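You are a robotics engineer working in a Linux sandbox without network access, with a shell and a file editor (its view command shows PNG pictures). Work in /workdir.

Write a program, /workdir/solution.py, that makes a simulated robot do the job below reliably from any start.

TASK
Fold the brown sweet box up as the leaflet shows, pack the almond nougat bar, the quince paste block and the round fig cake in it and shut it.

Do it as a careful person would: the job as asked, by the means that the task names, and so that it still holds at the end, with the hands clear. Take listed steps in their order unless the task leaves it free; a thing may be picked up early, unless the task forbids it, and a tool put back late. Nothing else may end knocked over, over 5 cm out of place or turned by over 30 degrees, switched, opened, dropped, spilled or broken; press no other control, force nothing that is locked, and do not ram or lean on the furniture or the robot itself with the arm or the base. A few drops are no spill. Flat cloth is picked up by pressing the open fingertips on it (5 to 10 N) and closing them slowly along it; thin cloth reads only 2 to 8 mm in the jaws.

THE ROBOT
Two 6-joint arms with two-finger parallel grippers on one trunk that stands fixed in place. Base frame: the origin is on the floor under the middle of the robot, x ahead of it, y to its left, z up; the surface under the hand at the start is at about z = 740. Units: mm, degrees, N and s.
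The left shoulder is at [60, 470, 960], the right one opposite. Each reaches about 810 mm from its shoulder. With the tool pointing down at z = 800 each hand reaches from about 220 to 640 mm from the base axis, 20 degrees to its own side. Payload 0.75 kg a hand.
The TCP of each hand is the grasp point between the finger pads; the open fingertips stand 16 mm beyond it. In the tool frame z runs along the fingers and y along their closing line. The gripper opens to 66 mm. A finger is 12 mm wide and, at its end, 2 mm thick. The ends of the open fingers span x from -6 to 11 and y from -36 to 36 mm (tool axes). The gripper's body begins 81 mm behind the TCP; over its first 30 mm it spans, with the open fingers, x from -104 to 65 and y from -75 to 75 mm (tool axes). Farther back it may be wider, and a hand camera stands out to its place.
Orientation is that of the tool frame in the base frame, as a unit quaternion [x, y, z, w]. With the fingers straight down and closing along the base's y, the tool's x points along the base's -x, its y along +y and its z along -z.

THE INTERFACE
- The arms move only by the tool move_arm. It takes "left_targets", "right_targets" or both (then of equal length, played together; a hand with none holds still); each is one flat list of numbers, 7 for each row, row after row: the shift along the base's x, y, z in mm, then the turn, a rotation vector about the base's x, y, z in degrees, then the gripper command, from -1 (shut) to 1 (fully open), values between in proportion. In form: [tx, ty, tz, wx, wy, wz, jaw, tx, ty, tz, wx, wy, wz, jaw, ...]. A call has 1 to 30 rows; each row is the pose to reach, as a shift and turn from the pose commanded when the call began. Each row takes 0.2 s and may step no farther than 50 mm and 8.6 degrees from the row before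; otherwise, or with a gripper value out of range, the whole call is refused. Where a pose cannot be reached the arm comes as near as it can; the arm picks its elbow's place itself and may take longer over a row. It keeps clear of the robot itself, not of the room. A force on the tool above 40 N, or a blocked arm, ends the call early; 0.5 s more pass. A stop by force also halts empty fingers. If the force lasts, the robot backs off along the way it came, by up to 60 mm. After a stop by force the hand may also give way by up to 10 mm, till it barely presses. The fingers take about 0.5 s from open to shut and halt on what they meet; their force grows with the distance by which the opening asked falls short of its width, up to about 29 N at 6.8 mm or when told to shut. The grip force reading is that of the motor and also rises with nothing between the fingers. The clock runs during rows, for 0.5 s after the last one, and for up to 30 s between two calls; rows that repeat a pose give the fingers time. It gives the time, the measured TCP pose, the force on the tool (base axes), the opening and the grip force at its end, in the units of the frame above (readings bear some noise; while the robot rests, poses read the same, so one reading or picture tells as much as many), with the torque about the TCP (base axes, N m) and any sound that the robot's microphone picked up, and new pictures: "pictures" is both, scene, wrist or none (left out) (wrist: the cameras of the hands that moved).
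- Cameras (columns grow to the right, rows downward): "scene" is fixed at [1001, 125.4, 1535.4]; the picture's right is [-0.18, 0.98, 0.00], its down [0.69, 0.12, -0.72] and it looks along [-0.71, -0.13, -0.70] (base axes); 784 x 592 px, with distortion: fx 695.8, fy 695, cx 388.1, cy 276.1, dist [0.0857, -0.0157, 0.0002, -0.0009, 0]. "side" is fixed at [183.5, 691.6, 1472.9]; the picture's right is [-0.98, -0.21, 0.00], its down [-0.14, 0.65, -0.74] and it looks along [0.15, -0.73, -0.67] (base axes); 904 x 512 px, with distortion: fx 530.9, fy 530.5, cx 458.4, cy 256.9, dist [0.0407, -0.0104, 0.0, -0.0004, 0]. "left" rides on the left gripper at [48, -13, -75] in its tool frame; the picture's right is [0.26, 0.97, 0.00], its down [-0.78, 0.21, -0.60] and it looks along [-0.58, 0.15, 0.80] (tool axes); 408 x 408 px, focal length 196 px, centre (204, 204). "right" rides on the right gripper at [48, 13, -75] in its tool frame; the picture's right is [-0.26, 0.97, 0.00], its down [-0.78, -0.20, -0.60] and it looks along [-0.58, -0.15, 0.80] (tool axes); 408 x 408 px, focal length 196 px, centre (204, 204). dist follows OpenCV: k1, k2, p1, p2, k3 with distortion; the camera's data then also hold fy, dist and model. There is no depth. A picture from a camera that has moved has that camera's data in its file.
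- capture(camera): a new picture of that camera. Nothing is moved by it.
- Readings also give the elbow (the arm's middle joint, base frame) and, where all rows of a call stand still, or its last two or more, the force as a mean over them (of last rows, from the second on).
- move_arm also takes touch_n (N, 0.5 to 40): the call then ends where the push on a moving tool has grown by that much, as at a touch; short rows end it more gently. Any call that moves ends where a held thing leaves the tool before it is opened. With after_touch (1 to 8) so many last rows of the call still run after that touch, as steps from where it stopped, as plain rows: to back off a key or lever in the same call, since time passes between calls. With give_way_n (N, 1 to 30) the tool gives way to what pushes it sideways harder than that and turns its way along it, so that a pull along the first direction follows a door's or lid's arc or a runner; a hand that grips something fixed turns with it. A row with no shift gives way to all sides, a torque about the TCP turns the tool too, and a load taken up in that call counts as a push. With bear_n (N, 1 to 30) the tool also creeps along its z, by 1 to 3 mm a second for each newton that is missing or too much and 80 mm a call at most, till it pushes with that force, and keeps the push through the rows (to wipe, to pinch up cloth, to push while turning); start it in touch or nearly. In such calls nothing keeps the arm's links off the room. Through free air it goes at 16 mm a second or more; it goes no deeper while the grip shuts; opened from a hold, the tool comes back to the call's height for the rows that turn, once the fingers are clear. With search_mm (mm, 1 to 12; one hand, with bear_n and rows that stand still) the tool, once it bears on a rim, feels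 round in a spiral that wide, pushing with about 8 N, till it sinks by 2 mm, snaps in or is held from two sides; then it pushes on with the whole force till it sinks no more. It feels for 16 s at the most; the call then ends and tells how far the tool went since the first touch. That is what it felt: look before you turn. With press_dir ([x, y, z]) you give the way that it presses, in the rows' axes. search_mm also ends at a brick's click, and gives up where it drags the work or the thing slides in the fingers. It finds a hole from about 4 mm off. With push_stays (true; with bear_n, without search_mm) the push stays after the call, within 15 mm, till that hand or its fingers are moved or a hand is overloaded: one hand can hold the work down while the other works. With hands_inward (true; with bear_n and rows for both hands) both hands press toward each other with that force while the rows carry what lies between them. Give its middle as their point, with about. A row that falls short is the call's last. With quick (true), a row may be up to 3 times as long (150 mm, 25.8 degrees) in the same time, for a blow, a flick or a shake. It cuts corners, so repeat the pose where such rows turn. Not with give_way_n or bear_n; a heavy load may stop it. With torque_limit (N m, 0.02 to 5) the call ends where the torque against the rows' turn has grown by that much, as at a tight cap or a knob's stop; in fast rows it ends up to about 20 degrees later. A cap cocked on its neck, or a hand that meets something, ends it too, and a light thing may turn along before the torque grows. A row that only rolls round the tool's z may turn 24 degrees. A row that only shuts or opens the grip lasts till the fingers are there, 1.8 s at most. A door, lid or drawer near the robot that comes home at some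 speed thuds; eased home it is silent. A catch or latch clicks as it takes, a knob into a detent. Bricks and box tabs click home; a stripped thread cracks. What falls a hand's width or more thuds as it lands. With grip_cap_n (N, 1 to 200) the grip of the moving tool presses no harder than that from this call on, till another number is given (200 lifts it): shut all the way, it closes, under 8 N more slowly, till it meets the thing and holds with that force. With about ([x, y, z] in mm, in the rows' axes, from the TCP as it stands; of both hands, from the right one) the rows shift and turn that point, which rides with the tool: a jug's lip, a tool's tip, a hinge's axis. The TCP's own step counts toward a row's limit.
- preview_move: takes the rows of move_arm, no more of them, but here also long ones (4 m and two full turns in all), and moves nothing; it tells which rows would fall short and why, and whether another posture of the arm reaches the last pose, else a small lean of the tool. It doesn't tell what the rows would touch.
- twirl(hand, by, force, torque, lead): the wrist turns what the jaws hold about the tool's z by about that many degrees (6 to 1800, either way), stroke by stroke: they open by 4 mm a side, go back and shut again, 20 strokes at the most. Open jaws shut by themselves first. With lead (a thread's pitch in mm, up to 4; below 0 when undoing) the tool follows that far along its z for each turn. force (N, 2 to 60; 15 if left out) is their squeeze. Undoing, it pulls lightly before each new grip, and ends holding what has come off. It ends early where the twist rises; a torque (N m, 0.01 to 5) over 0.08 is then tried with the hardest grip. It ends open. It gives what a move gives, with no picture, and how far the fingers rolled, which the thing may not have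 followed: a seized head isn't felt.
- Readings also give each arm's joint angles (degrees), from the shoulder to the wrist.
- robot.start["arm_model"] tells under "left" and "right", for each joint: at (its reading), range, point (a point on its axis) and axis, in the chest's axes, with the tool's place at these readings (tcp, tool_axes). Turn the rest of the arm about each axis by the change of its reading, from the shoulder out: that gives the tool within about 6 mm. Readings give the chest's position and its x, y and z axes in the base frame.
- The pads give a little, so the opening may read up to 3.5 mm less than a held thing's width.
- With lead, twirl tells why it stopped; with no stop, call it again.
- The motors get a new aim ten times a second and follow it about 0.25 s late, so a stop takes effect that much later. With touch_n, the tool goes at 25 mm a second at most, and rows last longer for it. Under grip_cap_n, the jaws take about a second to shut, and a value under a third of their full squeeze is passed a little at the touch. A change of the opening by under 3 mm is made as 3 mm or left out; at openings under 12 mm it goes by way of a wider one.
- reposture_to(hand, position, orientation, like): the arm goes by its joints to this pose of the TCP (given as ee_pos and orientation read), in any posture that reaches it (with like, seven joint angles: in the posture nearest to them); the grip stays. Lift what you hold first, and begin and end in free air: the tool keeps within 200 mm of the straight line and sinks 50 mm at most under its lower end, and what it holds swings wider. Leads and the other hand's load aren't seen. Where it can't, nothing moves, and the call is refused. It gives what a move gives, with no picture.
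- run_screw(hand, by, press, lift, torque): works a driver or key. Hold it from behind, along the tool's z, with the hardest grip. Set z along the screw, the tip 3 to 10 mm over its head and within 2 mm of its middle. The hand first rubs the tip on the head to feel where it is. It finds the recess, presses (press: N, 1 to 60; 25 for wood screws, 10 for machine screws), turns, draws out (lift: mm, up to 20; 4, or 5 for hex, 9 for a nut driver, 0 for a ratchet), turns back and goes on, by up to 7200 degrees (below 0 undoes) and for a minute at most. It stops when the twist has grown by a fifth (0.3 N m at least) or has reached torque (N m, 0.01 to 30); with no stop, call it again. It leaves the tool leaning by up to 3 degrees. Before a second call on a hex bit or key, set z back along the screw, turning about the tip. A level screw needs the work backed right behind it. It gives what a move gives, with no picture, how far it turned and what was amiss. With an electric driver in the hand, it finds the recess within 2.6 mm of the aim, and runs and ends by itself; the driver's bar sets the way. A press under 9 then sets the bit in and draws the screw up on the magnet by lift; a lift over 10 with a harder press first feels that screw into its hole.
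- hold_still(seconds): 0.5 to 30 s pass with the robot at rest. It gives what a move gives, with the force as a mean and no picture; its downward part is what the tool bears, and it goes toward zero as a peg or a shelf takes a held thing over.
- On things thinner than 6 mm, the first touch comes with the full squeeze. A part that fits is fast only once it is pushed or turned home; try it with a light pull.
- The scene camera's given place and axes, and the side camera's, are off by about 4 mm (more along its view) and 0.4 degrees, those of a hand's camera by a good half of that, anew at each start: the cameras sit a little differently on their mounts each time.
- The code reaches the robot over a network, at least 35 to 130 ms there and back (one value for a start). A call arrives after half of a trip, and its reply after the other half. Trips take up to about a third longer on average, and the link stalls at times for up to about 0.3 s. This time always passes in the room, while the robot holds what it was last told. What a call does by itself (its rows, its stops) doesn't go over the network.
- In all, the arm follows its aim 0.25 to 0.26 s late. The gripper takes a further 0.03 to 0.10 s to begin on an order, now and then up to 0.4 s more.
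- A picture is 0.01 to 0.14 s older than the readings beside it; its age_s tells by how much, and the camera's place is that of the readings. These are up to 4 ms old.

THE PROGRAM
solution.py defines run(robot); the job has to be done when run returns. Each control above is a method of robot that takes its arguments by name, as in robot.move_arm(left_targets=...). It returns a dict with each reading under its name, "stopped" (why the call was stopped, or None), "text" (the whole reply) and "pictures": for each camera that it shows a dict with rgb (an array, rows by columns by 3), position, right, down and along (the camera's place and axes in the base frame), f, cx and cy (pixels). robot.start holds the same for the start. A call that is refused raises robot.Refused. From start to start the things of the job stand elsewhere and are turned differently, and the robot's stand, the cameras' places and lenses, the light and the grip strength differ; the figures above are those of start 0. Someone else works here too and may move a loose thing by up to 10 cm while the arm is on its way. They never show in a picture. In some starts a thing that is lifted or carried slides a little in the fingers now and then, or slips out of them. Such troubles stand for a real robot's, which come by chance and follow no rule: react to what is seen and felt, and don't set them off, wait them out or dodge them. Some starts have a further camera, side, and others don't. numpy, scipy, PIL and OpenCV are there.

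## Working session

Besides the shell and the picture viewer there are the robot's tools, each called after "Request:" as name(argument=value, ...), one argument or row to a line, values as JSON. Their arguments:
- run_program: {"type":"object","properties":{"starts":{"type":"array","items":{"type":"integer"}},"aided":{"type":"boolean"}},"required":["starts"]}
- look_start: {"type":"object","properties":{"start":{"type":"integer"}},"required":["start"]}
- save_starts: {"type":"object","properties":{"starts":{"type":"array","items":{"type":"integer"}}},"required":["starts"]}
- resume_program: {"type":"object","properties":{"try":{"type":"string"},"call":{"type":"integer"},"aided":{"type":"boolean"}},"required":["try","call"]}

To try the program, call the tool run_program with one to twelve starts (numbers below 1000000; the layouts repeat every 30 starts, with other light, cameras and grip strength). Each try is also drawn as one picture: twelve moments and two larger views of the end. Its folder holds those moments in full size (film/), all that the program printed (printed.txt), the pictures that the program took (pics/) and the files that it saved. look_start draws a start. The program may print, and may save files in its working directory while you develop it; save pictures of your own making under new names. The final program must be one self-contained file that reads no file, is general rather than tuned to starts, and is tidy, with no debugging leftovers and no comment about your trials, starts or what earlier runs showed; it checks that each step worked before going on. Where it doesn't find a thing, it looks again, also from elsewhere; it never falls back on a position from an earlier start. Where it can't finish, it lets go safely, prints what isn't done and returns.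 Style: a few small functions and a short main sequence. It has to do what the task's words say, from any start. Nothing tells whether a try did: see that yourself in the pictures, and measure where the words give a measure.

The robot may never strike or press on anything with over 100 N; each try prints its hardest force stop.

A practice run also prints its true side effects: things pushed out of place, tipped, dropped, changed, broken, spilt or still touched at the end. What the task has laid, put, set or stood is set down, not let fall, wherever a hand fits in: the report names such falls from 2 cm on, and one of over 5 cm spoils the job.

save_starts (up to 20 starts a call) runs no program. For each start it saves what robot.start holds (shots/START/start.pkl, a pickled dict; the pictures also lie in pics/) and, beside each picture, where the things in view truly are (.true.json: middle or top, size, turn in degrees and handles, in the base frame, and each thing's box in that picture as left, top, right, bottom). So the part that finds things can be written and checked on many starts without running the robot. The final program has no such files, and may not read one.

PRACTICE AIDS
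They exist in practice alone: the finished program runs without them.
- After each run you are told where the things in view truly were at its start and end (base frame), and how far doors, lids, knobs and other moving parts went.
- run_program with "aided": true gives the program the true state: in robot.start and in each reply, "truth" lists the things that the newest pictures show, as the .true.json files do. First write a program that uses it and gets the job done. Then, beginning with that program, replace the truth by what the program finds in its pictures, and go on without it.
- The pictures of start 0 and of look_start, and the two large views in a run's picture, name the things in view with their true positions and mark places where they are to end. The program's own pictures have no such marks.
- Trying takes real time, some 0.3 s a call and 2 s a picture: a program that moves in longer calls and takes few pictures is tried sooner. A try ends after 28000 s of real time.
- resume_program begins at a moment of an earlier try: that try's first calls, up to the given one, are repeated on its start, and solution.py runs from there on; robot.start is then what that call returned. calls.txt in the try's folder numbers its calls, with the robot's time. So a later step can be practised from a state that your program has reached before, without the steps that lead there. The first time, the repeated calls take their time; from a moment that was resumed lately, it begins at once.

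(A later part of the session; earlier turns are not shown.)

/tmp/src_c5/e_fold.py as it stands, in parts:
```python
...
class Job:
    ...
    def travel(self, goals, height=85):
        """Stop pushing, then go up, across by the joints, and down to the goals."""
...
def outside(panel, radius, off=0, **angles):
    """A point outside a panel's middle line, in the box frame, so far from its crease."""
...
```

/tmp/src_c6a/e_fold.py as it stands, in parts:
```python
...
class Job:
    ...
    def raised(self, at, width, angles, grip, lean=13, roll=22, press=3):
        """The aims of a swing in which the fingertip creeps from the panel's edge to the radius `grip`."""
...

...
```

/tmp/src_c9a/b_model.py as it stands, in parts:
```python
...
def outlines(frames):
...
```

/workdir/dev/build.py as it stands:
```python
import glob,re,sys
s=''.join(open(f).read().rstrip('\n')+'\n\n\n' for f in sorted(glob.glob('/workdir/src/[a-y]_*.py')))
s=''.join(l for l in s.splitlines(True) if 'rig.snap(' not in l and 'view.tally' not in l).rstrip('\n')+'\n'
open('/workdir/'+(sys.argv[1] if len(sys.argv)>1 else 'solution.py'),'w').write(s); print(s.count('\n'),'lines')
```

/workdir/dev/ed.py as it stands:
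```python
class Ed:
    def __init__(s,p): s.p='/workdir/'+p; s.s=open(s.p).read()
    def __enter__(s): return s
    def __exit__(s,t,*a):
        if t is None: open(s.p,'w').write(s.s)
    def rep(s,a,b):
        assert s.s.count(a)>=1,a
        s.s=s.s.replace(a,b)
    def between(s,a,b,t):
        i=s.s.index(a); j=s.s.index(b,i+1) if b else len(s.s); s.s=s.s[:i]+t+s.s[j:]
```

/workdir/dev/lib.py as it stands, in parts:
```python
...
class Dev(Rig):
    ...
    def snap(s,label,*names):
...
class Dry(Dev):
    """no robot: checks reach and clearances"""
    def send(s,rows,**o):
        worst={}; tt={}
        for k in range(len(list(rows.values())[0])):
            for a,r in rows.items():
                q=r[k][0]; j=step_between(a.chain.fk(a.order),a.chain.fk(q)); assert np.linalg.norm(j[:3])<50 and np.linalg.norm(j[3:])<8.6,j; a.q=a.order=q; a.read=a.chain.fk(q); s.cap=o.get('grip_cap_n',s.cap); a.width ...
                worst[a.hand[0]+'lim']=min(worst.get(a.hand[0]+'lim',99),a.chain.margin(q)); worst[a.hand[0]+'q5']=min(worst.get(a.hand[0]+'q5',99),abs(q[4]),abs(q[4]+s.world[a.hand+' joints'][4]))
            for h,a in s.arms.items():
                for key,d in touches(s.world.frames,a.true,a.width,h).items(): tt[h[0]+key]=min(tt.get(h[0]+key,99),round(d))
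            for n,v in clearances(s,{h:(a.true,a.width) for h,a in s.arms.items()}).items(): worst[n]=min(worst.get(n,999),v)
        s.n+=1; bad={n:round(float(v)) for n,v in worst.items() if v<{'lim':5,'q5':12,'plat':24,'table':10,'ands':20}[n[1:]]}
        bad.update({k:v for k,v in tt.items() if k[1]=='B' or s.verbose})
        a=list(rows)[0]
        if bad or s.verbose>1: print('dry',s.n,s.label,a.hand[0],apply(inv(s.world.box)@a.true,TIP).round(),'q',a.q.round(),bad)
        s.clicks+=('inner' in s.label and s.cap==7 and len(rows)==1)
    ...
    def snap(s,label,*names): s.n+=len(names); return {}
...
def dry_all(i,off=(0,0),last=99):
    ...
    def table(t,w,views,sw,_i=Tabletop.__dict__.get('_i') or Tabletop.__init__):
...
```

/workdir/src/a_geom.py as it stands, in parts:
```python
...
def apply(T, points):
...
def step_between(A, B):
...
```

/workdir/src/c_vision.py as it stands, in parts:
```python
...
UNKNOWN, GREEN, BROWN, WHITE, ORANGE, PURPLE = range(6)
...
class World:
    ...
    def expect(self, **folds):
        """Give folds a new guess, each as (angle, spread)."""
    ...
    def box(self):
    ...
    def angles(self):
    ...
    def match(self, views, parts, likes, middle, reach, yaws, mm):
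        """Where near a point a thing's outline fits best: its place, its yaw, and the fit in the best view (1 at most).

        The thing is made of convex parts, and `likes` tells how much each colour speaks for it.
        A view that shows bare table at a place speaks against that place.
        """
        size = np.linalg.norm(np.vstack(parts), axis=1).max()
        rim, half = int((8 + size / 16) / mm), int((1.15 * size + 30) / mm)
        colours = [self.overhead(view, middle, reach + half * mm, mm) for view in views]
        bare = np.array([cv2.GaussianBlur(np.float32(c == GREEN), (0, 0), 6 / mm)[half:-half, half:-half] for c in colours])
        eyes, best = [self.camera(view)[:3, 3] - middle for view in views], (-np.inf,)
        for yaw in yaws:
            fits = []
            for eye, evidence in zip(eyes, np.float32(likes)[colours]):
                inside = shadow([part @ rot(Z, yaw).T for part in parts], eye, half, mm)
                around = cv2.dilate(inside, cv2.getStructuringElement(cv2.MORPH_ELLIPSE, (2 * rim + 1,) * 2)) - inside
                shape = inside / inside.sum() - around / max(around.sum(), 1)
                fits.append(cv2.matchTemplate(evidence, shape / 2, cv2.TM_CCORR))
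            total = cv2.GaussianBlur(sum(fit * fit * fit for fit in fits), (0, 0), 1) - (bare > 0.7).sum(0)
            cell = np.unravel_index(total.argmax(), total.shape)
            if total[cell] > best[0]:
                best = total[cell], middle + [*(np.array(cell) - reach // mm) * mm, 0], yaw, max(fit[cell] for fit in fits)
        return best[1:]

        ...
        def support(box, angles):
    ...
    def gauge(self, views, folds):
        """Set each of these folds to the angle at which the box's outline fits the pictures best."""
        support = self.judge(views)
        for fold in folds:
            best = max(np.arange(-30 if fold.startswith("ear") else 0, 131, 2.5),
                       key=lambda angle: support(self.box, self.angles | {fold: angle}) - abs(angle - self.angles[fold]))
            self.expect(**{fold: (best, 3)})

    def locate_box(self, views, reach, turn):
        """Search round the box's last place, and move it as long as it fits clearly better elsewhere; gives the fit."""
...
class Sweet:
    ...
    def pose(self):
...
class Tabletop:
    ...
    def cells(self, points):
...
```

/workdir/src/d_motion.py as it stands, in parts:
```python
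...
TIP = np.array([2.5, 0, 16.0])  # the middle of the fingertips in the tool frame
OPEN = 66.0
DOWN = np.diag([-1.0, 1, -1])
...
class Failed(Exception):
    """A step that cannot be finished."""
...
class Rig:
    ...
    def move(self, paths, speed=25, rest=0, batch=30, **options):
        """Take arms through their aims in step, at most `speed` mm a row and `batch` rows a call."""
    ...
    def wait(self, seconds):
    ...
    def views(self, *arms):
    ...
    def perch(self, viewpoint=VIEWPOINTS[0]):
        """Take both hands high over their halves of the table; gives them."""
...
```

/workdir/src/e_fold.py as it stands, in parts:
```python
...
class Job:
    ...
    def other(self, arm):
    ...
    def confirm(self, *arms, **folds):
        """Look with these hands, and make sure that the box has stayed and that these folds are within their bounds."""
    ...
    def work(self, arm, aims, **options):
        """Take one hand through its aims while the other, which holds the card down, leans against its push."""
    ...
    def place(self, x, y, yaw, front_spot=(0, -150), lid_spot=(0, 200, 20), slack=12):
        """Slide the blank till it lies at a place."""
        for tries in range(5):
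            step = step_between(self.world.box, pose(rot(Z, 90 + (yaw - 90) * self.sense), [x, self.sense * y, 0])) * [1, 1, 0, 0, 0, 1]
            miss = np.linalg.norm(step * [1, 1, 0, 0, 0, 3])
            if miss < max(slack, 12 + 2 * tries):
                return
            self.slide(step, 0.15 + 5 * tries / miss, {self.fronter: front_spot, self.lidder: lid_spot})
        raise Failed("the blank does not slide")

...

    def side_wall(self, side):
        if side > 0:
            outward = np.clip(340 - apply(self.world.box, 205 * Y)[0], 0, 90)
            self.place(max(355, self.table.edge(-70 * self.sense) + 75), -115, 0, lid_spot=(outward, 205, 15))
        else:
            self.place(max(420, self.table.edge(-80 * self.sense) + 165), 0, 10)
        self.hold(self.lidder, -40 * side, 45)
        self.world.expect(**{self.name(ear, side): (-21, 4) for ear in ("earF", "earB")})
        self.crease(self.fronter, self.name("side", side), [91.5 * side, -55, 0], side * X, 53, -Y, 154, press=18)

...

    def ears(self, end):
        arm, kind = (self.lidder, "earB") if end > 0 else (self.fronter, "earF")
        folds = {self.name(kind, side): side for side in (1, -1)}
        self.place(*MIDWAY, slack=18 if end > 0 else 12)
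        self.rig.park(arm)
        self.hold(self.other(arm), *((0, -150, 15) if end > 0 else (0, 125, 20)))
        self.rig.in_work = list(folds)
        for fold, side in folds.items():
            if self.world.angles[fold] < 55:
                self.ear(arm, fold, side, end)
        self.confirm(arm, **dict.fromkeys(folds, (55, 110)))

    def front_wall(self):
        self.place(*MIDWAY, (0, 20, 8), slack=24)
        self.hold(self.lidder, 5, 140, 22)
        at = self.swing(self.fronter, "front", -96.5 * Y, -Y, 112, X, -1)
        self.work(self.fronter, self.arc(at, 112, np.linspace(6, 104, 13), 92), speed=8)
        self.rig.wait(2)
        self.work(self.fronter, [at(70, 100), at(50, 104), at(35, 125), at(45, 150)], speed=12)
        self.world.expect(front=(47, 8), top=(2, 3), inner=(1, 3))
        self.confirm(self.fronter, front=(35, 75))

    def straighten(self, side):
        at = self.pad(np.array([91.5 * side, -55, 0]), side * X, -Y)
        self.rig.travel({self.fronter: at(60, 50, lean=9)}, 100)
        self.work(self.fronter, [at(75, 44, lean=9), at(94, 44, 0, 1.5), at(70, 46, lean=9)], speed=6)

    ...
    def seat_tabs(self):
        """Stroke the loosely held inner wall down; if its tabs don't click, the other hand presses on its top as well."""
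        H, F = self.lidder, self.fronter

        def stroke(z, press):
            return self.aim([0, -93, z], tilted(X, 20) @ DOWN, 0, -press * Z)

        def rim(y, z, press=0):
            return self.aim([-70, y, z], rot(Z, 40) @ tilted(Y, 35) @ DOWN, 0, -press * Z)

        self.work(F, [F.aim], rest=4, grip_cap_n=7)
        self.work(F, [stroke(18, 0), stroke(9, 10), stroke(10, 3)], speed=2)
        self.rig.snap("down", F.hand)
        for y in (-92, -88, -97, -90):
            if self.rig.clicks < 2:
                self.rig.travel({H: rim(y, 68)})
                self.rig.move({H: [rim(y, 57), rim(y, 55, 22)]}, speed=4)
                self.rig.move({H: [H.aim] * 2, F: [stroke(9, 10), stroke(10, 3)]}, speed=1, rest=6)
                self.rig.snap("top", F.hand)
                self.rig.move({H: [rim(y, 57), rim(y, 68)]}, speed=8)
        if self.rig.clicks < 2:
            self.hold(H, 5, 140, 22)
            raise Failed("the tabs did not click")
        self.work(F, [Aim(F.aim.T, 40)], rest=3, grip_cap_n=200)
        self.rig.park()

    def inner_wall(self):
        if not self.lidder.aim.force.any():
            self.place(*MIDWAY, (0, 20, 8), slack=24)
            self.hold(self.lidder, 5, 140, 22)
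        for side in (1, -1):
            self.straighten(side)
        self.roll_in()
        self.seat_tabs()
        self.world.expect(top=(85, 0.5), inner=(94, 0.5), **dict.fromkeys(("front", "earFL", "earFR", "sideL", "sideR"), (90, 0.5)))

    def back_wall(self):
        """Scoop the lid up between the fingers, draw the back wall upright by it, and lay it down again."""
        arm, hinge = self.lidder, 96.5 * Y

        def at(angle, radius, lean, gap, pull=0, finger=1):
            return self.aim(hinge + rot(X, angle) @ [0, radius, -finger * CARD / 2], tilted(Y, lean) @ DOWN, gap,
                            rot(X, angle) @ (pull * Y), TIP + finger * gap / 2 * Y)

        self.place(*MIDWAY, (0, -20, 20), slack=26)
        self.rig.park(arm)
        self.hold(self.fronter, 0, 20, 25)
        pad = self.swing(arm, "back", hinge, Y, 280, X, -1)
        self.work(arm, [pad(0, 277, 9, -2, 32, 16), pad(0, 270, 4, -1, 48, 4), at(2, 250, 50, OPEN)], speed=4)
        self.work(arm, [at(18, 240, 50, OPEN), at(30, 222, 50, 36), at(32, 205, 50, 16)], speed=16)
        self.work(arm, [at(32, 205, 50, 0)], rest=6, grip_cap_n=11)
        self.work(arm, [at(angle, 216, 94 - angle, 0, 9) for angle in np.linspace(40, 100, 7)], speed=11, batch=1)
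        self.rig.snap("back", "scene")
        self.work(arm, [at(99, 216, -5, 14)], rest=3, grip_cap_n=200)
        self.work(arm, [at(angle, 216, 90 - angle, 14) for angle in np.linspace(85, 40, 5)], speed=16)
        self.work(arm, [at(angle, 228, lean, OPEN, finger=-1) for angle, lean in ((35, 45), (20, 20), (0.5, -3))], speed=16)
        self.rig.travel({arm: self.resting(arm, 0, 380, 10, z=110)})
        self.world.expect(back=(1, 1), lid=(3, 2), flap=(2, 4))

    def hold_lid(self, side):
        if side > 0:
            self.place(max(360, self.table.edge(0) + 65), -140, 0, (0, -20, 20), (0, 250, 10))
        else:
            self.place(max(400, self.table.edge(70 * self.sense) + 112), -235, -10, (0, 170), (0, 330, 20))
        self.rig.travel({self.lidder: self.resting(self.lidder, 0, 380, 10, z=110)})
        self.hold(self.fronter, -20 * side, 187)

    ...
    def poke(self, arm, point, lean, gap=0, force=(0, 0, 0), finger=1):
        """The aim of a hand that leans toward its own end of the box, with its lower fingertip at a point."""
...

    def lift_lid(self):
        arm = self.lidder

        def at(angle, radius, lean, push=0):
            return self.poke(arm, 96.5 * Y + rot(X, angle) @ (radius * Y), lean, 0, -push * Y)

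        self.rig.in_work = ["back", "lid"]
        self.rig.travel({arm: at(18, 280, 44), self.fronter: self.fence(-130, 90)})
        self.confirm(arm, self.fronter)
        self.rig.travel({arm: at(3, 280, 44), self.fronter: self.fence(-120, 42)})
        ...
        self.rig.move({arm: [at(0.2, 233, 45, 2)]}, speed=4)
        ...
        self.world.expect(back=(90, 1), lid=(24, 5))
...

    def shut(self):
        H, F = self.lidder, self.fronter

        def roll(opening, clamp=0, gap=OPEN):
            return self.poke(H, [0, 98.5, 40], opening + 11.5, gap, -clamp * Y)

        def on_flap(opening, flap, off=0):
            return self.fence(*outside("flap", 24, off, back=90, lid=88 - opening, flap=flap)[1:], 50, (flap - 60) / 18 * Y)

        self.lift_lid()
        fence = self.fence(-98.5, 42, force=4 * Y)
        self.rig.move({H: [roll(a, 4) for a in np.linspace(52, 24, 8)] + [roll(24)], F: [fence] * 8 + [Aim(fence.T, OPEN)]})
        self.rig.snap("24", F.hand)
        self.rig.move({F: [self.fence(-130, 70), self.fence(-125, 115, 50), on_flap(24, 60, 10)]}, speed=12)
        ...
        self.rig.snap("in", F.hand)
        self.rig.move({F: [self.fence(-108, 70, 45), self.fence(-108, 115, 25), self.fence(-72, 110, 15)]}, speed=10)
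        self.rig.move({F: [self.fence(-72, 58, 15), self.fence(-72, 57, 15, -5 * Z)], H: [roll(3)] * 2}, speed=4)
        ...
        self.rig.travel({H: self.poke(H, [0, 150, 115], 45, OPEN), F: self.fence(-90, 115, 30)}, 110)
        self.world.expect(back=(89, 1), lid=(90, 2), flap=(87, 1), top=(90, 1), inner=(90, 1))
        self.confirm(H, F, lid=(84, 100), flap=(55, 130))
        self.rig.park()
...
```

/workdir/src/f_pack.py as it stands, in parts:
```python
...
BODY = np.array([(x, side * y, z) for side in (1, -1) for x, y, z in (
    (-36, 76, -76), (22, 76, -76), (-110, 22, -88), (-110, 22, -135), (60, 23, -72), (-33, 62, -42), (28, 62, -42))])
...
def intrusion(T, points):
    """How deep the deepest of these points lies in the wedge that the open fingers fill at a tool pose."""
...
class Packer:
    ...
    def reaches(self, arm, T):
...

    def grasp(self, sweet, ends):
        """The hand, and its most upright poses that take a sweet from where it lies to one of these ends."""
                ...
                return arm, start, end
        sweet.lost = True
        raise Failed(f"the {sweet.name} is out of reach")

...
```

```bash
cd /workdir && cp -r src /tmp/src_c10a && python - <<'E'
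import sys; sys.path.insert(0,'dev')
from ed import Ed
with Ed('src/e_fold.py') as e:
    e.rep('''        self.rig.snap("back", "scene")
''','''        self.rig.snap("back", "scene")
        if arm.width < CARD / 3:
            raise Failed("the fingers have missed the lid")
''')
    e.rep('rim(y, 55, 22)','rim(y, 55, 25)')
    for name,doc in (
        ('side_wall(self, side)','Raise the far (1) or the near (-1) side wall.'),
        ('ears(self, end)','Turn in the two ears at the back (1) or at the front (-1).'),
        ('front_wall(self)','Break the front crease, so that the wall stays half raised.'),
        ('straighten(self, side)','Push a side wall upright, so that its ear lies level behind the front wall.'),
        ('inner_wall(self)','Roll the inner wall over the front ears and lock its tabs in the bottom.'),
        ('hold_lid(self, side)','Bring the far (1) or the near (-1) wing within reach and hold the lid down.'),
        ('lift_lid(self)','Lift the lid from under its flap till the back wall stands, while the other hand keeps the box in place.')):
        e.rep(f'    def {name}:\n',f'    def {name}:\n        """{doc}"""\n')
    e.rep('''    def shut(self):
        H, F = self.lidder, self.fronter

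        def roll(opening, clamp=0, gap=OPEN):
            return self.poke(H, [0, 98.5, 40], opening + 11.5, gap, -clamp * Y)

        def on_flap(opening, flap, off=0):
            return self.fence(*outside("flap", 24, off, back=90, lid=88 - opening, flap=flap)[1:], 50, (flap - 60) / 18 * Y)

        self.lift_lid()
        fence = self.fence(-98.5, 42, force=4 * Y)
        self.rig.move({H: [roll(a, 4) for a in np.linspace(52, 24, 8)] + [roll(24)], F: [fence] * 8 + [Aim(fence.T, OPEN)]})
''','''    def roll_lid(self, opening, clamp=0):
        """The aim of the hand that backs the back wall with one finger and lowers the lid with the other."""
        return self.poke(self.lidder, [0, 98.5, 40], opening + 11.5, OPEN, -clamp * Y)

    def tuck_flap(self):
        """Lower the lid while the front hand bends its flap in behind the front wall."""
        H, F, roll = self.lidder, self.fronter, self.roll_lid

        def on_flap(opening, flap, off=0):
            _, y, z = outside("flap", 24, off, back=90, lid=88 - opening, flap=flap)
            return self.fence(y, z, 50, (flap - 60) / 18 * Y)

        self.rig.move({H: [roll(a, 4) for a in np.linspace(52, 24, 8)] + [roll(24)],
                       F: [self.fence(-98.5, 42, force=4 * Y)] * 8 + [self.fence(-98.5, 42)]})
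''')
    e.between('''        self.rig.move({F: [self.fence(-108, 70, 45)''','''        self.world.expect(back=(89, 1)''','''
    def press_home(self):
        """Press the lid down, and then the top of the front wall."""
        H, F, at = self.lidder, self.fronter, self.fence
        self.rig.move({F: [at(-108, 70, 45), at(-108, 115, 25), at(-72, 110, 15)]}, speed=10)
        self.rig.move({F: [at(-72, 58, 15), at(-72, 57, 15, -5 * Z)], H: [self.roll_lid(3)] * 2}, speed=4)
        self.rig.wait(3)
        self.rig.snap("pressed", F.hand)
        self.rig.move({F: [at(-72, 66, 15), at(-85, 66, 0), at(-85, 55, 0), at(-85, 54, 0, -26 * Z)]}, speed=4)
        self.rig.wait(4)
        self.rig.snap("top", F.hand)
        self.rig.move({H: [self.poke(H, [0, 112, 60], 20, OPEN)]}, speed=5)
        self.rig.travel({H: self.poke(H, [0, 150, 115], 45, OPEN), F: at(-90, 115, 30)}, 110)

    def shut(self):
        self.lift_lid()
        self.tuck_flap()
        self.press_home()
''')
    e.rep('self.confirm(H, F, lid=(84, 100)','self.confirm(self.lidder, self.fronter, lid=(84, 100)')
E
awk 'length>120 {print FILENAME":"FNR": "$0}' src/*.py | sed 's/src\///'
```

```text
c_vision.py:268:         bare = np.array([cv2.GaussianBlur(np.float32(c == GREEN), (0, 0), 6 / mm)[half:-half, half:-half] for c in colours])
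c_vision.py:280:                 best = total[cell], middle + [*(np.array(cell) - reach // mm) * mm, 0], yaw, max(fit[cell] for fit in fits)
c_vision.py:284:         """A function that tells how many more cells of card than of table these views show within the outline of a box."""
c_vision.py:299:                        key=lambda angle: support(self.box, self.angles | {fold: angle}) - abs(angle - self.angles[fold]))
c_vision.py:339:             middle, yaw, fit = world.match(views, [self.corners], self.likes, middle, span, [0] if self.round else yaw + turns, mm)
c_vision.py:361:         self.room, self.depth = (cv2.distanceTransform(part, cv2.DIST_L2, 5) * self.MM for part in (free, self.top - free))
d_motion.py:9: CALIBRATION = [(340, 150, 900, 25, 10, 20), (380, 110, 840, 15, -15, 100), (300, 130, 830, 35, 15, 60), (340, 90, 850, 30, -10, 0)]
d_motion.py:205:         """Find the box and these folds again with the fixed cameras and those of these hands; gives how far it has moved."""
d_motion.py:218:         if not any(self.world.locate_box(fixed + self.views(*self.perch(viewpoint)), 400, 180) > 0.5 for viewpoint in VIEWPOINTS):
e_fold.py:69:         """Drag the blank, with the hands pressing on it at these spots and going farther by the share that they slip."""
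e_fold.py:85:             step = step_between(self.world.box, pose(rot(Z, 90 + (yaw - 90) * self.sense), [x, self.sense * y, 0])) * [1, 1, 0, 0, 0, 1]
e_fold.py:124:                    np.interp(angle, [30, 80], [22, roll]), above=np.interp(angle, [30, 70], [-5, 0])) for angle in angles]
e_fold.py:139:         self.work(arm, [at(angle, width - 7, 0, 0, lean, roll) for angle in np.linspace(bend - 15, bend * 0.45, 5)], speed=12)
e_fold.py:202:         """The aim of the front hand with its fingers either side of the front wall, and the inner fingertip at a place."""
e_fold.py:221:             self.work(arm, [at(-77, 13, -14, 26, (-push, 0)), at(-83, 14, -14, 18, (-push, 0)), at(-88, 15, -14, 17, (-push, 0)).shut(),
e_fold.py:230:         """Stroke the loosely held inner wall down; if its tabs don't click, the other hand presses on its top as well."""
e_fold.py:264:         self.world.expect(top=(85, 0.5), inner=(94, 0.5), **dict.fromkeys(("front", "earFL", "earFR", "sideL", "sideR"), (90, 0.5)))
e_fold.py:287:         self.work(arm, [at(angle, 228, lean, OPEN, finger=-1) for angle, lean in ((35, 45), (20, 20), (0.5, -3))], speed=16)
e_fold.py:330:         self.rig.move({arm: [at(1.5, 256, 44), at(0.3, 246, 45)], self.fronter: [self.fence(-108, 42), self.fence(-98.5, 42)]}, speed=5)
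e_fold.py:334:         self.rig.move({arm: [self.poke(arm, outside("lid", 57, back=back, lid=lid), 66, gap, finger=-1) for back, lid, gap in (
f_pack.py:48:         edges = np.vstack([np.vstack(np.linspace(part, np.roll(part, 1, 0), 20)) for part in outlines(self.world.frames)])
f_pack.py:50:         for (turn, askew), lean, tilt, off in product(turns, range(-45, 46, 15), (0, 10, -10), (0,) if sweet.round else (0, 14, -14)):
f_pack.py:56:                 clash = max(intrusion(start @ grip, walls), *self.table.depth[self.table.cells(body)] - 0.15 * (body[:, 2] - TABLE))
f_pack.py:57:                 cost = abs(lean) + 2.5 * abs(tilt) + 2 * abs(askew) + 2 * abs(off) + 3 * clash - 2 * start[:3, 0] @ end[:3, 0]
f_pack.py:71:         return not sweet.lost and np.linalg.norm([*(sweet.middle - was), ((sweet.yaw - heading + 90) % 180 - 90) / 2]) < slack
f_pack.py:96:         clear = takewhile(lambda T: cv2.pointPolygonTest(card, T[:2, 3].tolist(), True) < -85 and self.reaches(arm, T), way)
f_pack.py:133:             apart = np.max([-365 - lidward, lidward - 425, x - 570, np.minimum(x - 480, lidward - 340)], 0) - sweet.radius
```

```bash
cd /workdir && cat > dev/t_sum.py <<'E'
import sys; sys.path.insert(0,'/workdir/dev')
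import io,contextlib
from lib import *
S=[0,0]
def send(s,rows,**o):
    for a,r in rows.items():
        for q,gap in r: S[0]+=np.abs(q).sum()+gap; S[1]+=1
        a.q=a.order=q; a.read=a.chain.fk(q); s.cap=o.get('grip_cap_n',s.cap); a.width=max(gap,46*(s.cap<6),3*(s.cap==11))
    s.n+=1; s.clicks+=('inner' in s.label and s.cap==7 and len(rows)==1)
def move(s,paths,_m=Dry.move,**o):
    S[0]+=sum(np.abs(x.force).sum() for p in paths.values() for x in p); return _m(s,paths,**o)
Dry.send=send; Dry.move=move
for i in (0,9):
    b=io.StringIO()
    with contextlib.redirect_stdout(b): dry_all(i)
    print(i,round(S[0],1),S[1],b.getvalue()[-12:].strip())
E
sed -i 's/a.width=max(r\[k\]\[1\],46\*(s.cap<6))/a.width=max(r[k][1],46*(s.cap<6),3*(s.cap==11))/' dev/lib.py
python dev/t_sum.py
python - <<'E'
import sys; sys.path.insert(0,'dev')
from ed import Ed
with Ed('src/c_vision.py') as e:
    e.rep('''        bare = np.array([cv2.GaussianBlur(np.float32(c == GREEN), (0, 0), 6 / mm)[half:-half, half:-half] for c in colours])
''','''        bare = sum(cv2.GaussianBlur(np.float32(c == GREEN), (0, 0), 6 / mm) > 0.7 for c in colours)
''')
    e.rep('(0, 0), 1) - (bare > 0.7).sum(0)','(0, 0), 1) - bare[half:-half, half:-half]')
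    e.rep('''                best = total[cell], middle + [*(np.array(cell) - reach // mm) * mm, 0], yaw, max(fit[cell] for fit in fits)
''','''                place = middle + [*(np.array(cell) - reach // mm) * mm, 0]
                best = total[cell], place, yaw, max(fit[cell] for fit in fits)
''')
    e.rep('"""A function that tells how many more cells of card than of table these views show within the outline of a box."""','''"""A function that tells how many more cells of card than of table these views show in a box's outline."""''')
    e.rep('''            best = max(np.arange(-30 if fold.startswith("ear") else 0, 131, 2.5),
                       key=lambda angle: support(self.box, self.angles | {fold: angle}) - abs(angle - self.angles[fold]))
''','''            angles = self.angles
            best = max(np.arange(-30 if fold.startswith("ear") else 0, 131, 2.5),
                       key=lambda angle: support(self.box, angles | {fold: angle}) - abs(angle - angles[fold]))
''')
    e.rep('''            middle, yaw, fit = world.match(views, [self.corners], self.likes, middle, span, [0] if self.round else yaw + turns, mm)
''','''            yaws = [0] if self.round else yaw + turns
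            middle, yaw, fit = world.match(views, [self.corners], self.likes, middle, span, yaws, mm)
''')
    e.rep('''        self.room, self.depth = (cv2.distanceTransform(part, cv2.DIST_L2, 5) * self.MM for part in (free, self.top - free))
''','''        self.room = cv2.distanceTransform(free, cv2.DIST_L2, 5) * self.MM
        self.depth = cv2.distanceTransform(self.top - free, cv2.DIST_L2, 5) * self.MM
''')
with Ed('src/d_motion.py') as e:
    e.rep('''CALIBRATION = [(340, 150, 900, 25, 10, 20), (380, 110, 840, 15, -15, 100), (300, 130, 830, 35, 15, 60), (340, 90, 850, 30, -10, 0)]
VIEWPOINTS = [(340, 150, 1040, 30), (380, 400, 1020, 0), (400, 330, 1000, -90), (400, 260, 1000, 90)]
''','''CALIBRATION = [(340, 150, 900, 25, 10, 20), (380, 110, 840, 15, -15, 100),  # x, y, z, tilt, nod, turn
               (300, 130, 830, 35, 15, 60), (340, 90, 850, 30, -10, 0)]
VIEWPOINTS = [(340, 150, 1040, 30), (380, 400, 1020, 0), (400, 330, 1000, -90), (400, 260, 1000, 90)]  # x, y, z, turn
''')
    e.rep('"""Find the box and these folds again with the fixed cameras and those of these hands; gives how far it has moved."""','''"""Find the box and these folds with the fixed cameras and those of these hands; gives how far it moved."""''')
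    e.rep('''        if not any(self.world.locate_box(fixed + self.views(*self.perch(viewpoint)), 400, 180) > 0.5 for viewpoint in VIEWPOINTS):
''','''        looks = (fixed + self.views(*self.perch(viewpoint)) for viewpoint in VIEWPOINTS)
        if not any(self.world.locate_box(views, 400, 180) > 0.5 for views in looks):
''')
with Ed('src/e_fold.py') as e:
    e.rep('"""Drag the blank, with the hands pressing on it at these spots and going farther by the share that they slip."""','"""Drag the blank, with the hands pressing on these spots and going farther by the share that they slip."""')
    e.rep('''        for tries in range(5):
            step = step_between(self.world.box, pose(rot(Z, 90 + (yaw - 90) * self.sense), [x, self.sense * y, 0])) * [1, 1, 0, 0, 0, 1]
''','''        goal = pose(rot(Z, 90 + (yaw - 90) * self.sense), [x, self.sense * y, 0])
        for tries in range(5):
            step = step_between(self.world.box, goal) * [1, 1, 0, 0, 0, 1]
''')
    e.rep('above=np.interp(angle, [30, 70], [-5, 0])) for angle in angles]','above=np.interp(angle, [30, 70], [-5, 0]))\n                for angle in angles]')
    e.rep('''        self.work(arm, [at(angle, width - 7, 0, 0, lean, roll) for angle in np.linspace(bend - 15, bend * 0.45, 5)], speed=12)
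''','''        easing = np.linspace(bend - 15, bend * 0.45, 5)
        self.work(arm, [at(angle, width - 7, 0, 0, lean, roll) for angle in easing], speed=12)
''')
    e.rep('"""The aim of the front hand with its fingers either side of the front wall, and the inner fingertip at a place."""','"""The aim of the front hand astride the front wall, with the inner fingertip at a place."""')
    e.rep('''            self.work(arm, [at(-77, 13, -14, 26, (-push, 0)), at(-83, 14, -14, 18, (-push, 0)), at(-88, 15, -14, 17, (-push, 0)).shut(),
                            at(-88, 16, -10, 15, (-push / 2, 0)).shut(), at(-88, 17, 0, 10).shut()], speed=1, rest=1)
''','''            self.work(arm, [at(-77, 13, -14, 26, (-push, 0)), at(-83, 14, -14, 18, (-push, 0)),
                            at(-88, 15, -14, 17, (-push, 0)).shut(), at(-88, 16, -10, 15, (-push / 2, 0)).shut(),
                            at(-88, 17, 0, 10).shut()], speed=1, rest=1)
''')
    e.rep("the other hand presses on its top as well.","the other hand presses on its top.")
    e.rep('''        self.world.expect(top=(85, 0.5), inner=(94, 0.5), **dict.fromkeys(("front", "earFL", "earFR", "sideL", "sideR"), (90, 0.5)))
''','''        locked = dict.fromkeys(("front", "earFL", "earFR", "sideL", "sideR"), (90, 0.5))
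        self.world.expect(top=(85, 0.5), inner=(94, 0.5), **locked)
''')
    e.rep('''        self.work(arm, [at(angle, 228, lean, OPEN, finger=-1) for angle, lean in ((35, 45), (20, 20), (0.5, -3))], speed=16)
''','''        self.work(arm, [at(angle, 228, lean, OPEN, finger=-1)
                        for angle, lean in ((35, 45), (20, 20), (0.5, -3))], speed=16)
''')
    e.rep('at(0.3, 246, 45)], self.fronter: [self.fence(-108, 42)','at(0.3, 246, 45)],\n                       self.fronter: [self.fence(-108, 42)')
    e.rep('''        self.rig.move({arm: [self.poke(arm, outside("lid", 57, back=back, lid=lid), 66, gap, finger=-1) for back, lid, gap in (
            (44, 18, 0), (50, 20, OPEN), (63, 25, OPEN), (76, 31, OPEN), (86, 36, OPEN))]}, speed=6)
''','''        stages = (44, 18, 0), (50, 20, OPEN), (63, 25, OPEN), (76, 31, OPEN), (86, 36, OPEN)
        self.rig.move({arm: [self.poke(arm, outside("lid", 57, back=back, lid=lid), 66, gap, finger=-1)
                             for back, lid, gap in stages]}, speed=6)
''')
with Ed('src/f_pack.py') as e:
    e.between('''    def grasp(self, sweet, ends):''','''        sweet.lost = True
        raise Failed(f"the {sweet.name} is out of reach")''','''    def grips(self, sweet, ends):
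        """The ways to take a sweet to one of these ends: how awkward each is, and the tool's first and last pose."""
        turns = [(turn, 0) for turn in range(0, 360, 30)] if sweet.round else product((0, 180), (0, 20, -20))
        offsets = [0] if sweet.round else [0, 14, -14]
        edges = np.hstack([np.linspace(part, np.roll(part, 1, 0), 20) for part in outlines(self.world.frames)])
        walls = edges[edges[..., 2] > TABLE + 25]
        for (turn, askew), lean, tilt, off in product(turns, range(-45, 46, 15), (0, 10, -10), offsets):
            R = rot(Y, lean) @ rot(X, tilt) @ DOWN
            grip = pose(R, [off, 0, 1.5 + 0.4 * abs(tilt)] - R @ (TIP - 7 * Z))
            start = sweet.pose @ pose(rot(Z, turn + askew))
            crooked = abs(lean) + 2.5 * abs(tilt) + 2 * abs(askew) + 2 * abs(off)
            for end in ends(start):
                body = np.vstack([apply(T @ grip, BODY) for T in (start, end)])
                overhang = self.table.depth[self.table.cells(body)] - 0.15 * (body[:, 2] - TABLE)
                clash = max(intrusion(start @ grip, walls), *overhang)
                yield crooked + 3 * clash - 2 * start[:3, 0] @ end[:3, 0], start @ grip, end @ grip

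    def grasp(self, sweet, ends):
        """The hand, and the least awkward poses within its reach that take a sweet to one of these ends."""
        arm = self.rig.arms["left" if sweet.middle[1] > 0 else "right"]
        for _, start, end in sorted(self.grips(sweet, ends), key=lambda grip: grip[0]):
            if self.reaches(arm, start) and self.reaches(arm, end):
                return arm, start, end
''')
    e.rep('''        return not sweet.lost and np.linalg.norm([*(sweet.middle - was), ((sweet.yaw - heading + 90) % 180 - 90) / 2]) < slack
''','''        turned = (sweet.yaw - heading + 90) % 180 - 90
        return not sweet.lost and np.linalg.norm([*(sweet.middle - was), turned / 2]) < slack
''')
    e.rep('''        clear = takewhile(lambda T: cv2.pointPolygonTest(card, T[:2, 3].tolist(), True) < -85 and self.reaches(arm, T), way)
''','''        way = takewhile(lambda T: cv2.pointPolygonTest(card, T[:2, 3].tolist(), True) < -85, way)
        clear = takewhile(lambda T: self.reaches(arm, T), way)
''')
    e.rep('''lidward - 340)], 0) - sweet.radius
            return np.min([apart, 560''','''lidward - 340)], 0)
            return np.min([apart - sweet.radius, 560''')
E
python dev/t_sum.py; awk 'length>120' src/*.py | wc -l
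```

```text
0 1516126.9 4250 ;dry ok 497
9 3014308.3 8451 ;dry ok 482
0 1516126.9 4250 ;dry ok 497
9 3014308.3 8451 ;dry ok 482
0/workdir/src/a_geom.py:24: RuntimeWarning: invalid value encountered in divide
  return np.asarray(v, float) / np.linalg.norm(v)
/workdir/src/a_geom.py:24: RuntimeWarning: invalid value encountered in divide
  return np.asarray(v, float) / np.linalg.norm(v)
```

```bash
cd /workdir && python dev/build.py && wc -l solution.py && timeout 550 python dev/smoke.py 2>&1 | tail -40
```

```text
1423 lines
1423 solution.py
smoke ok 71
```

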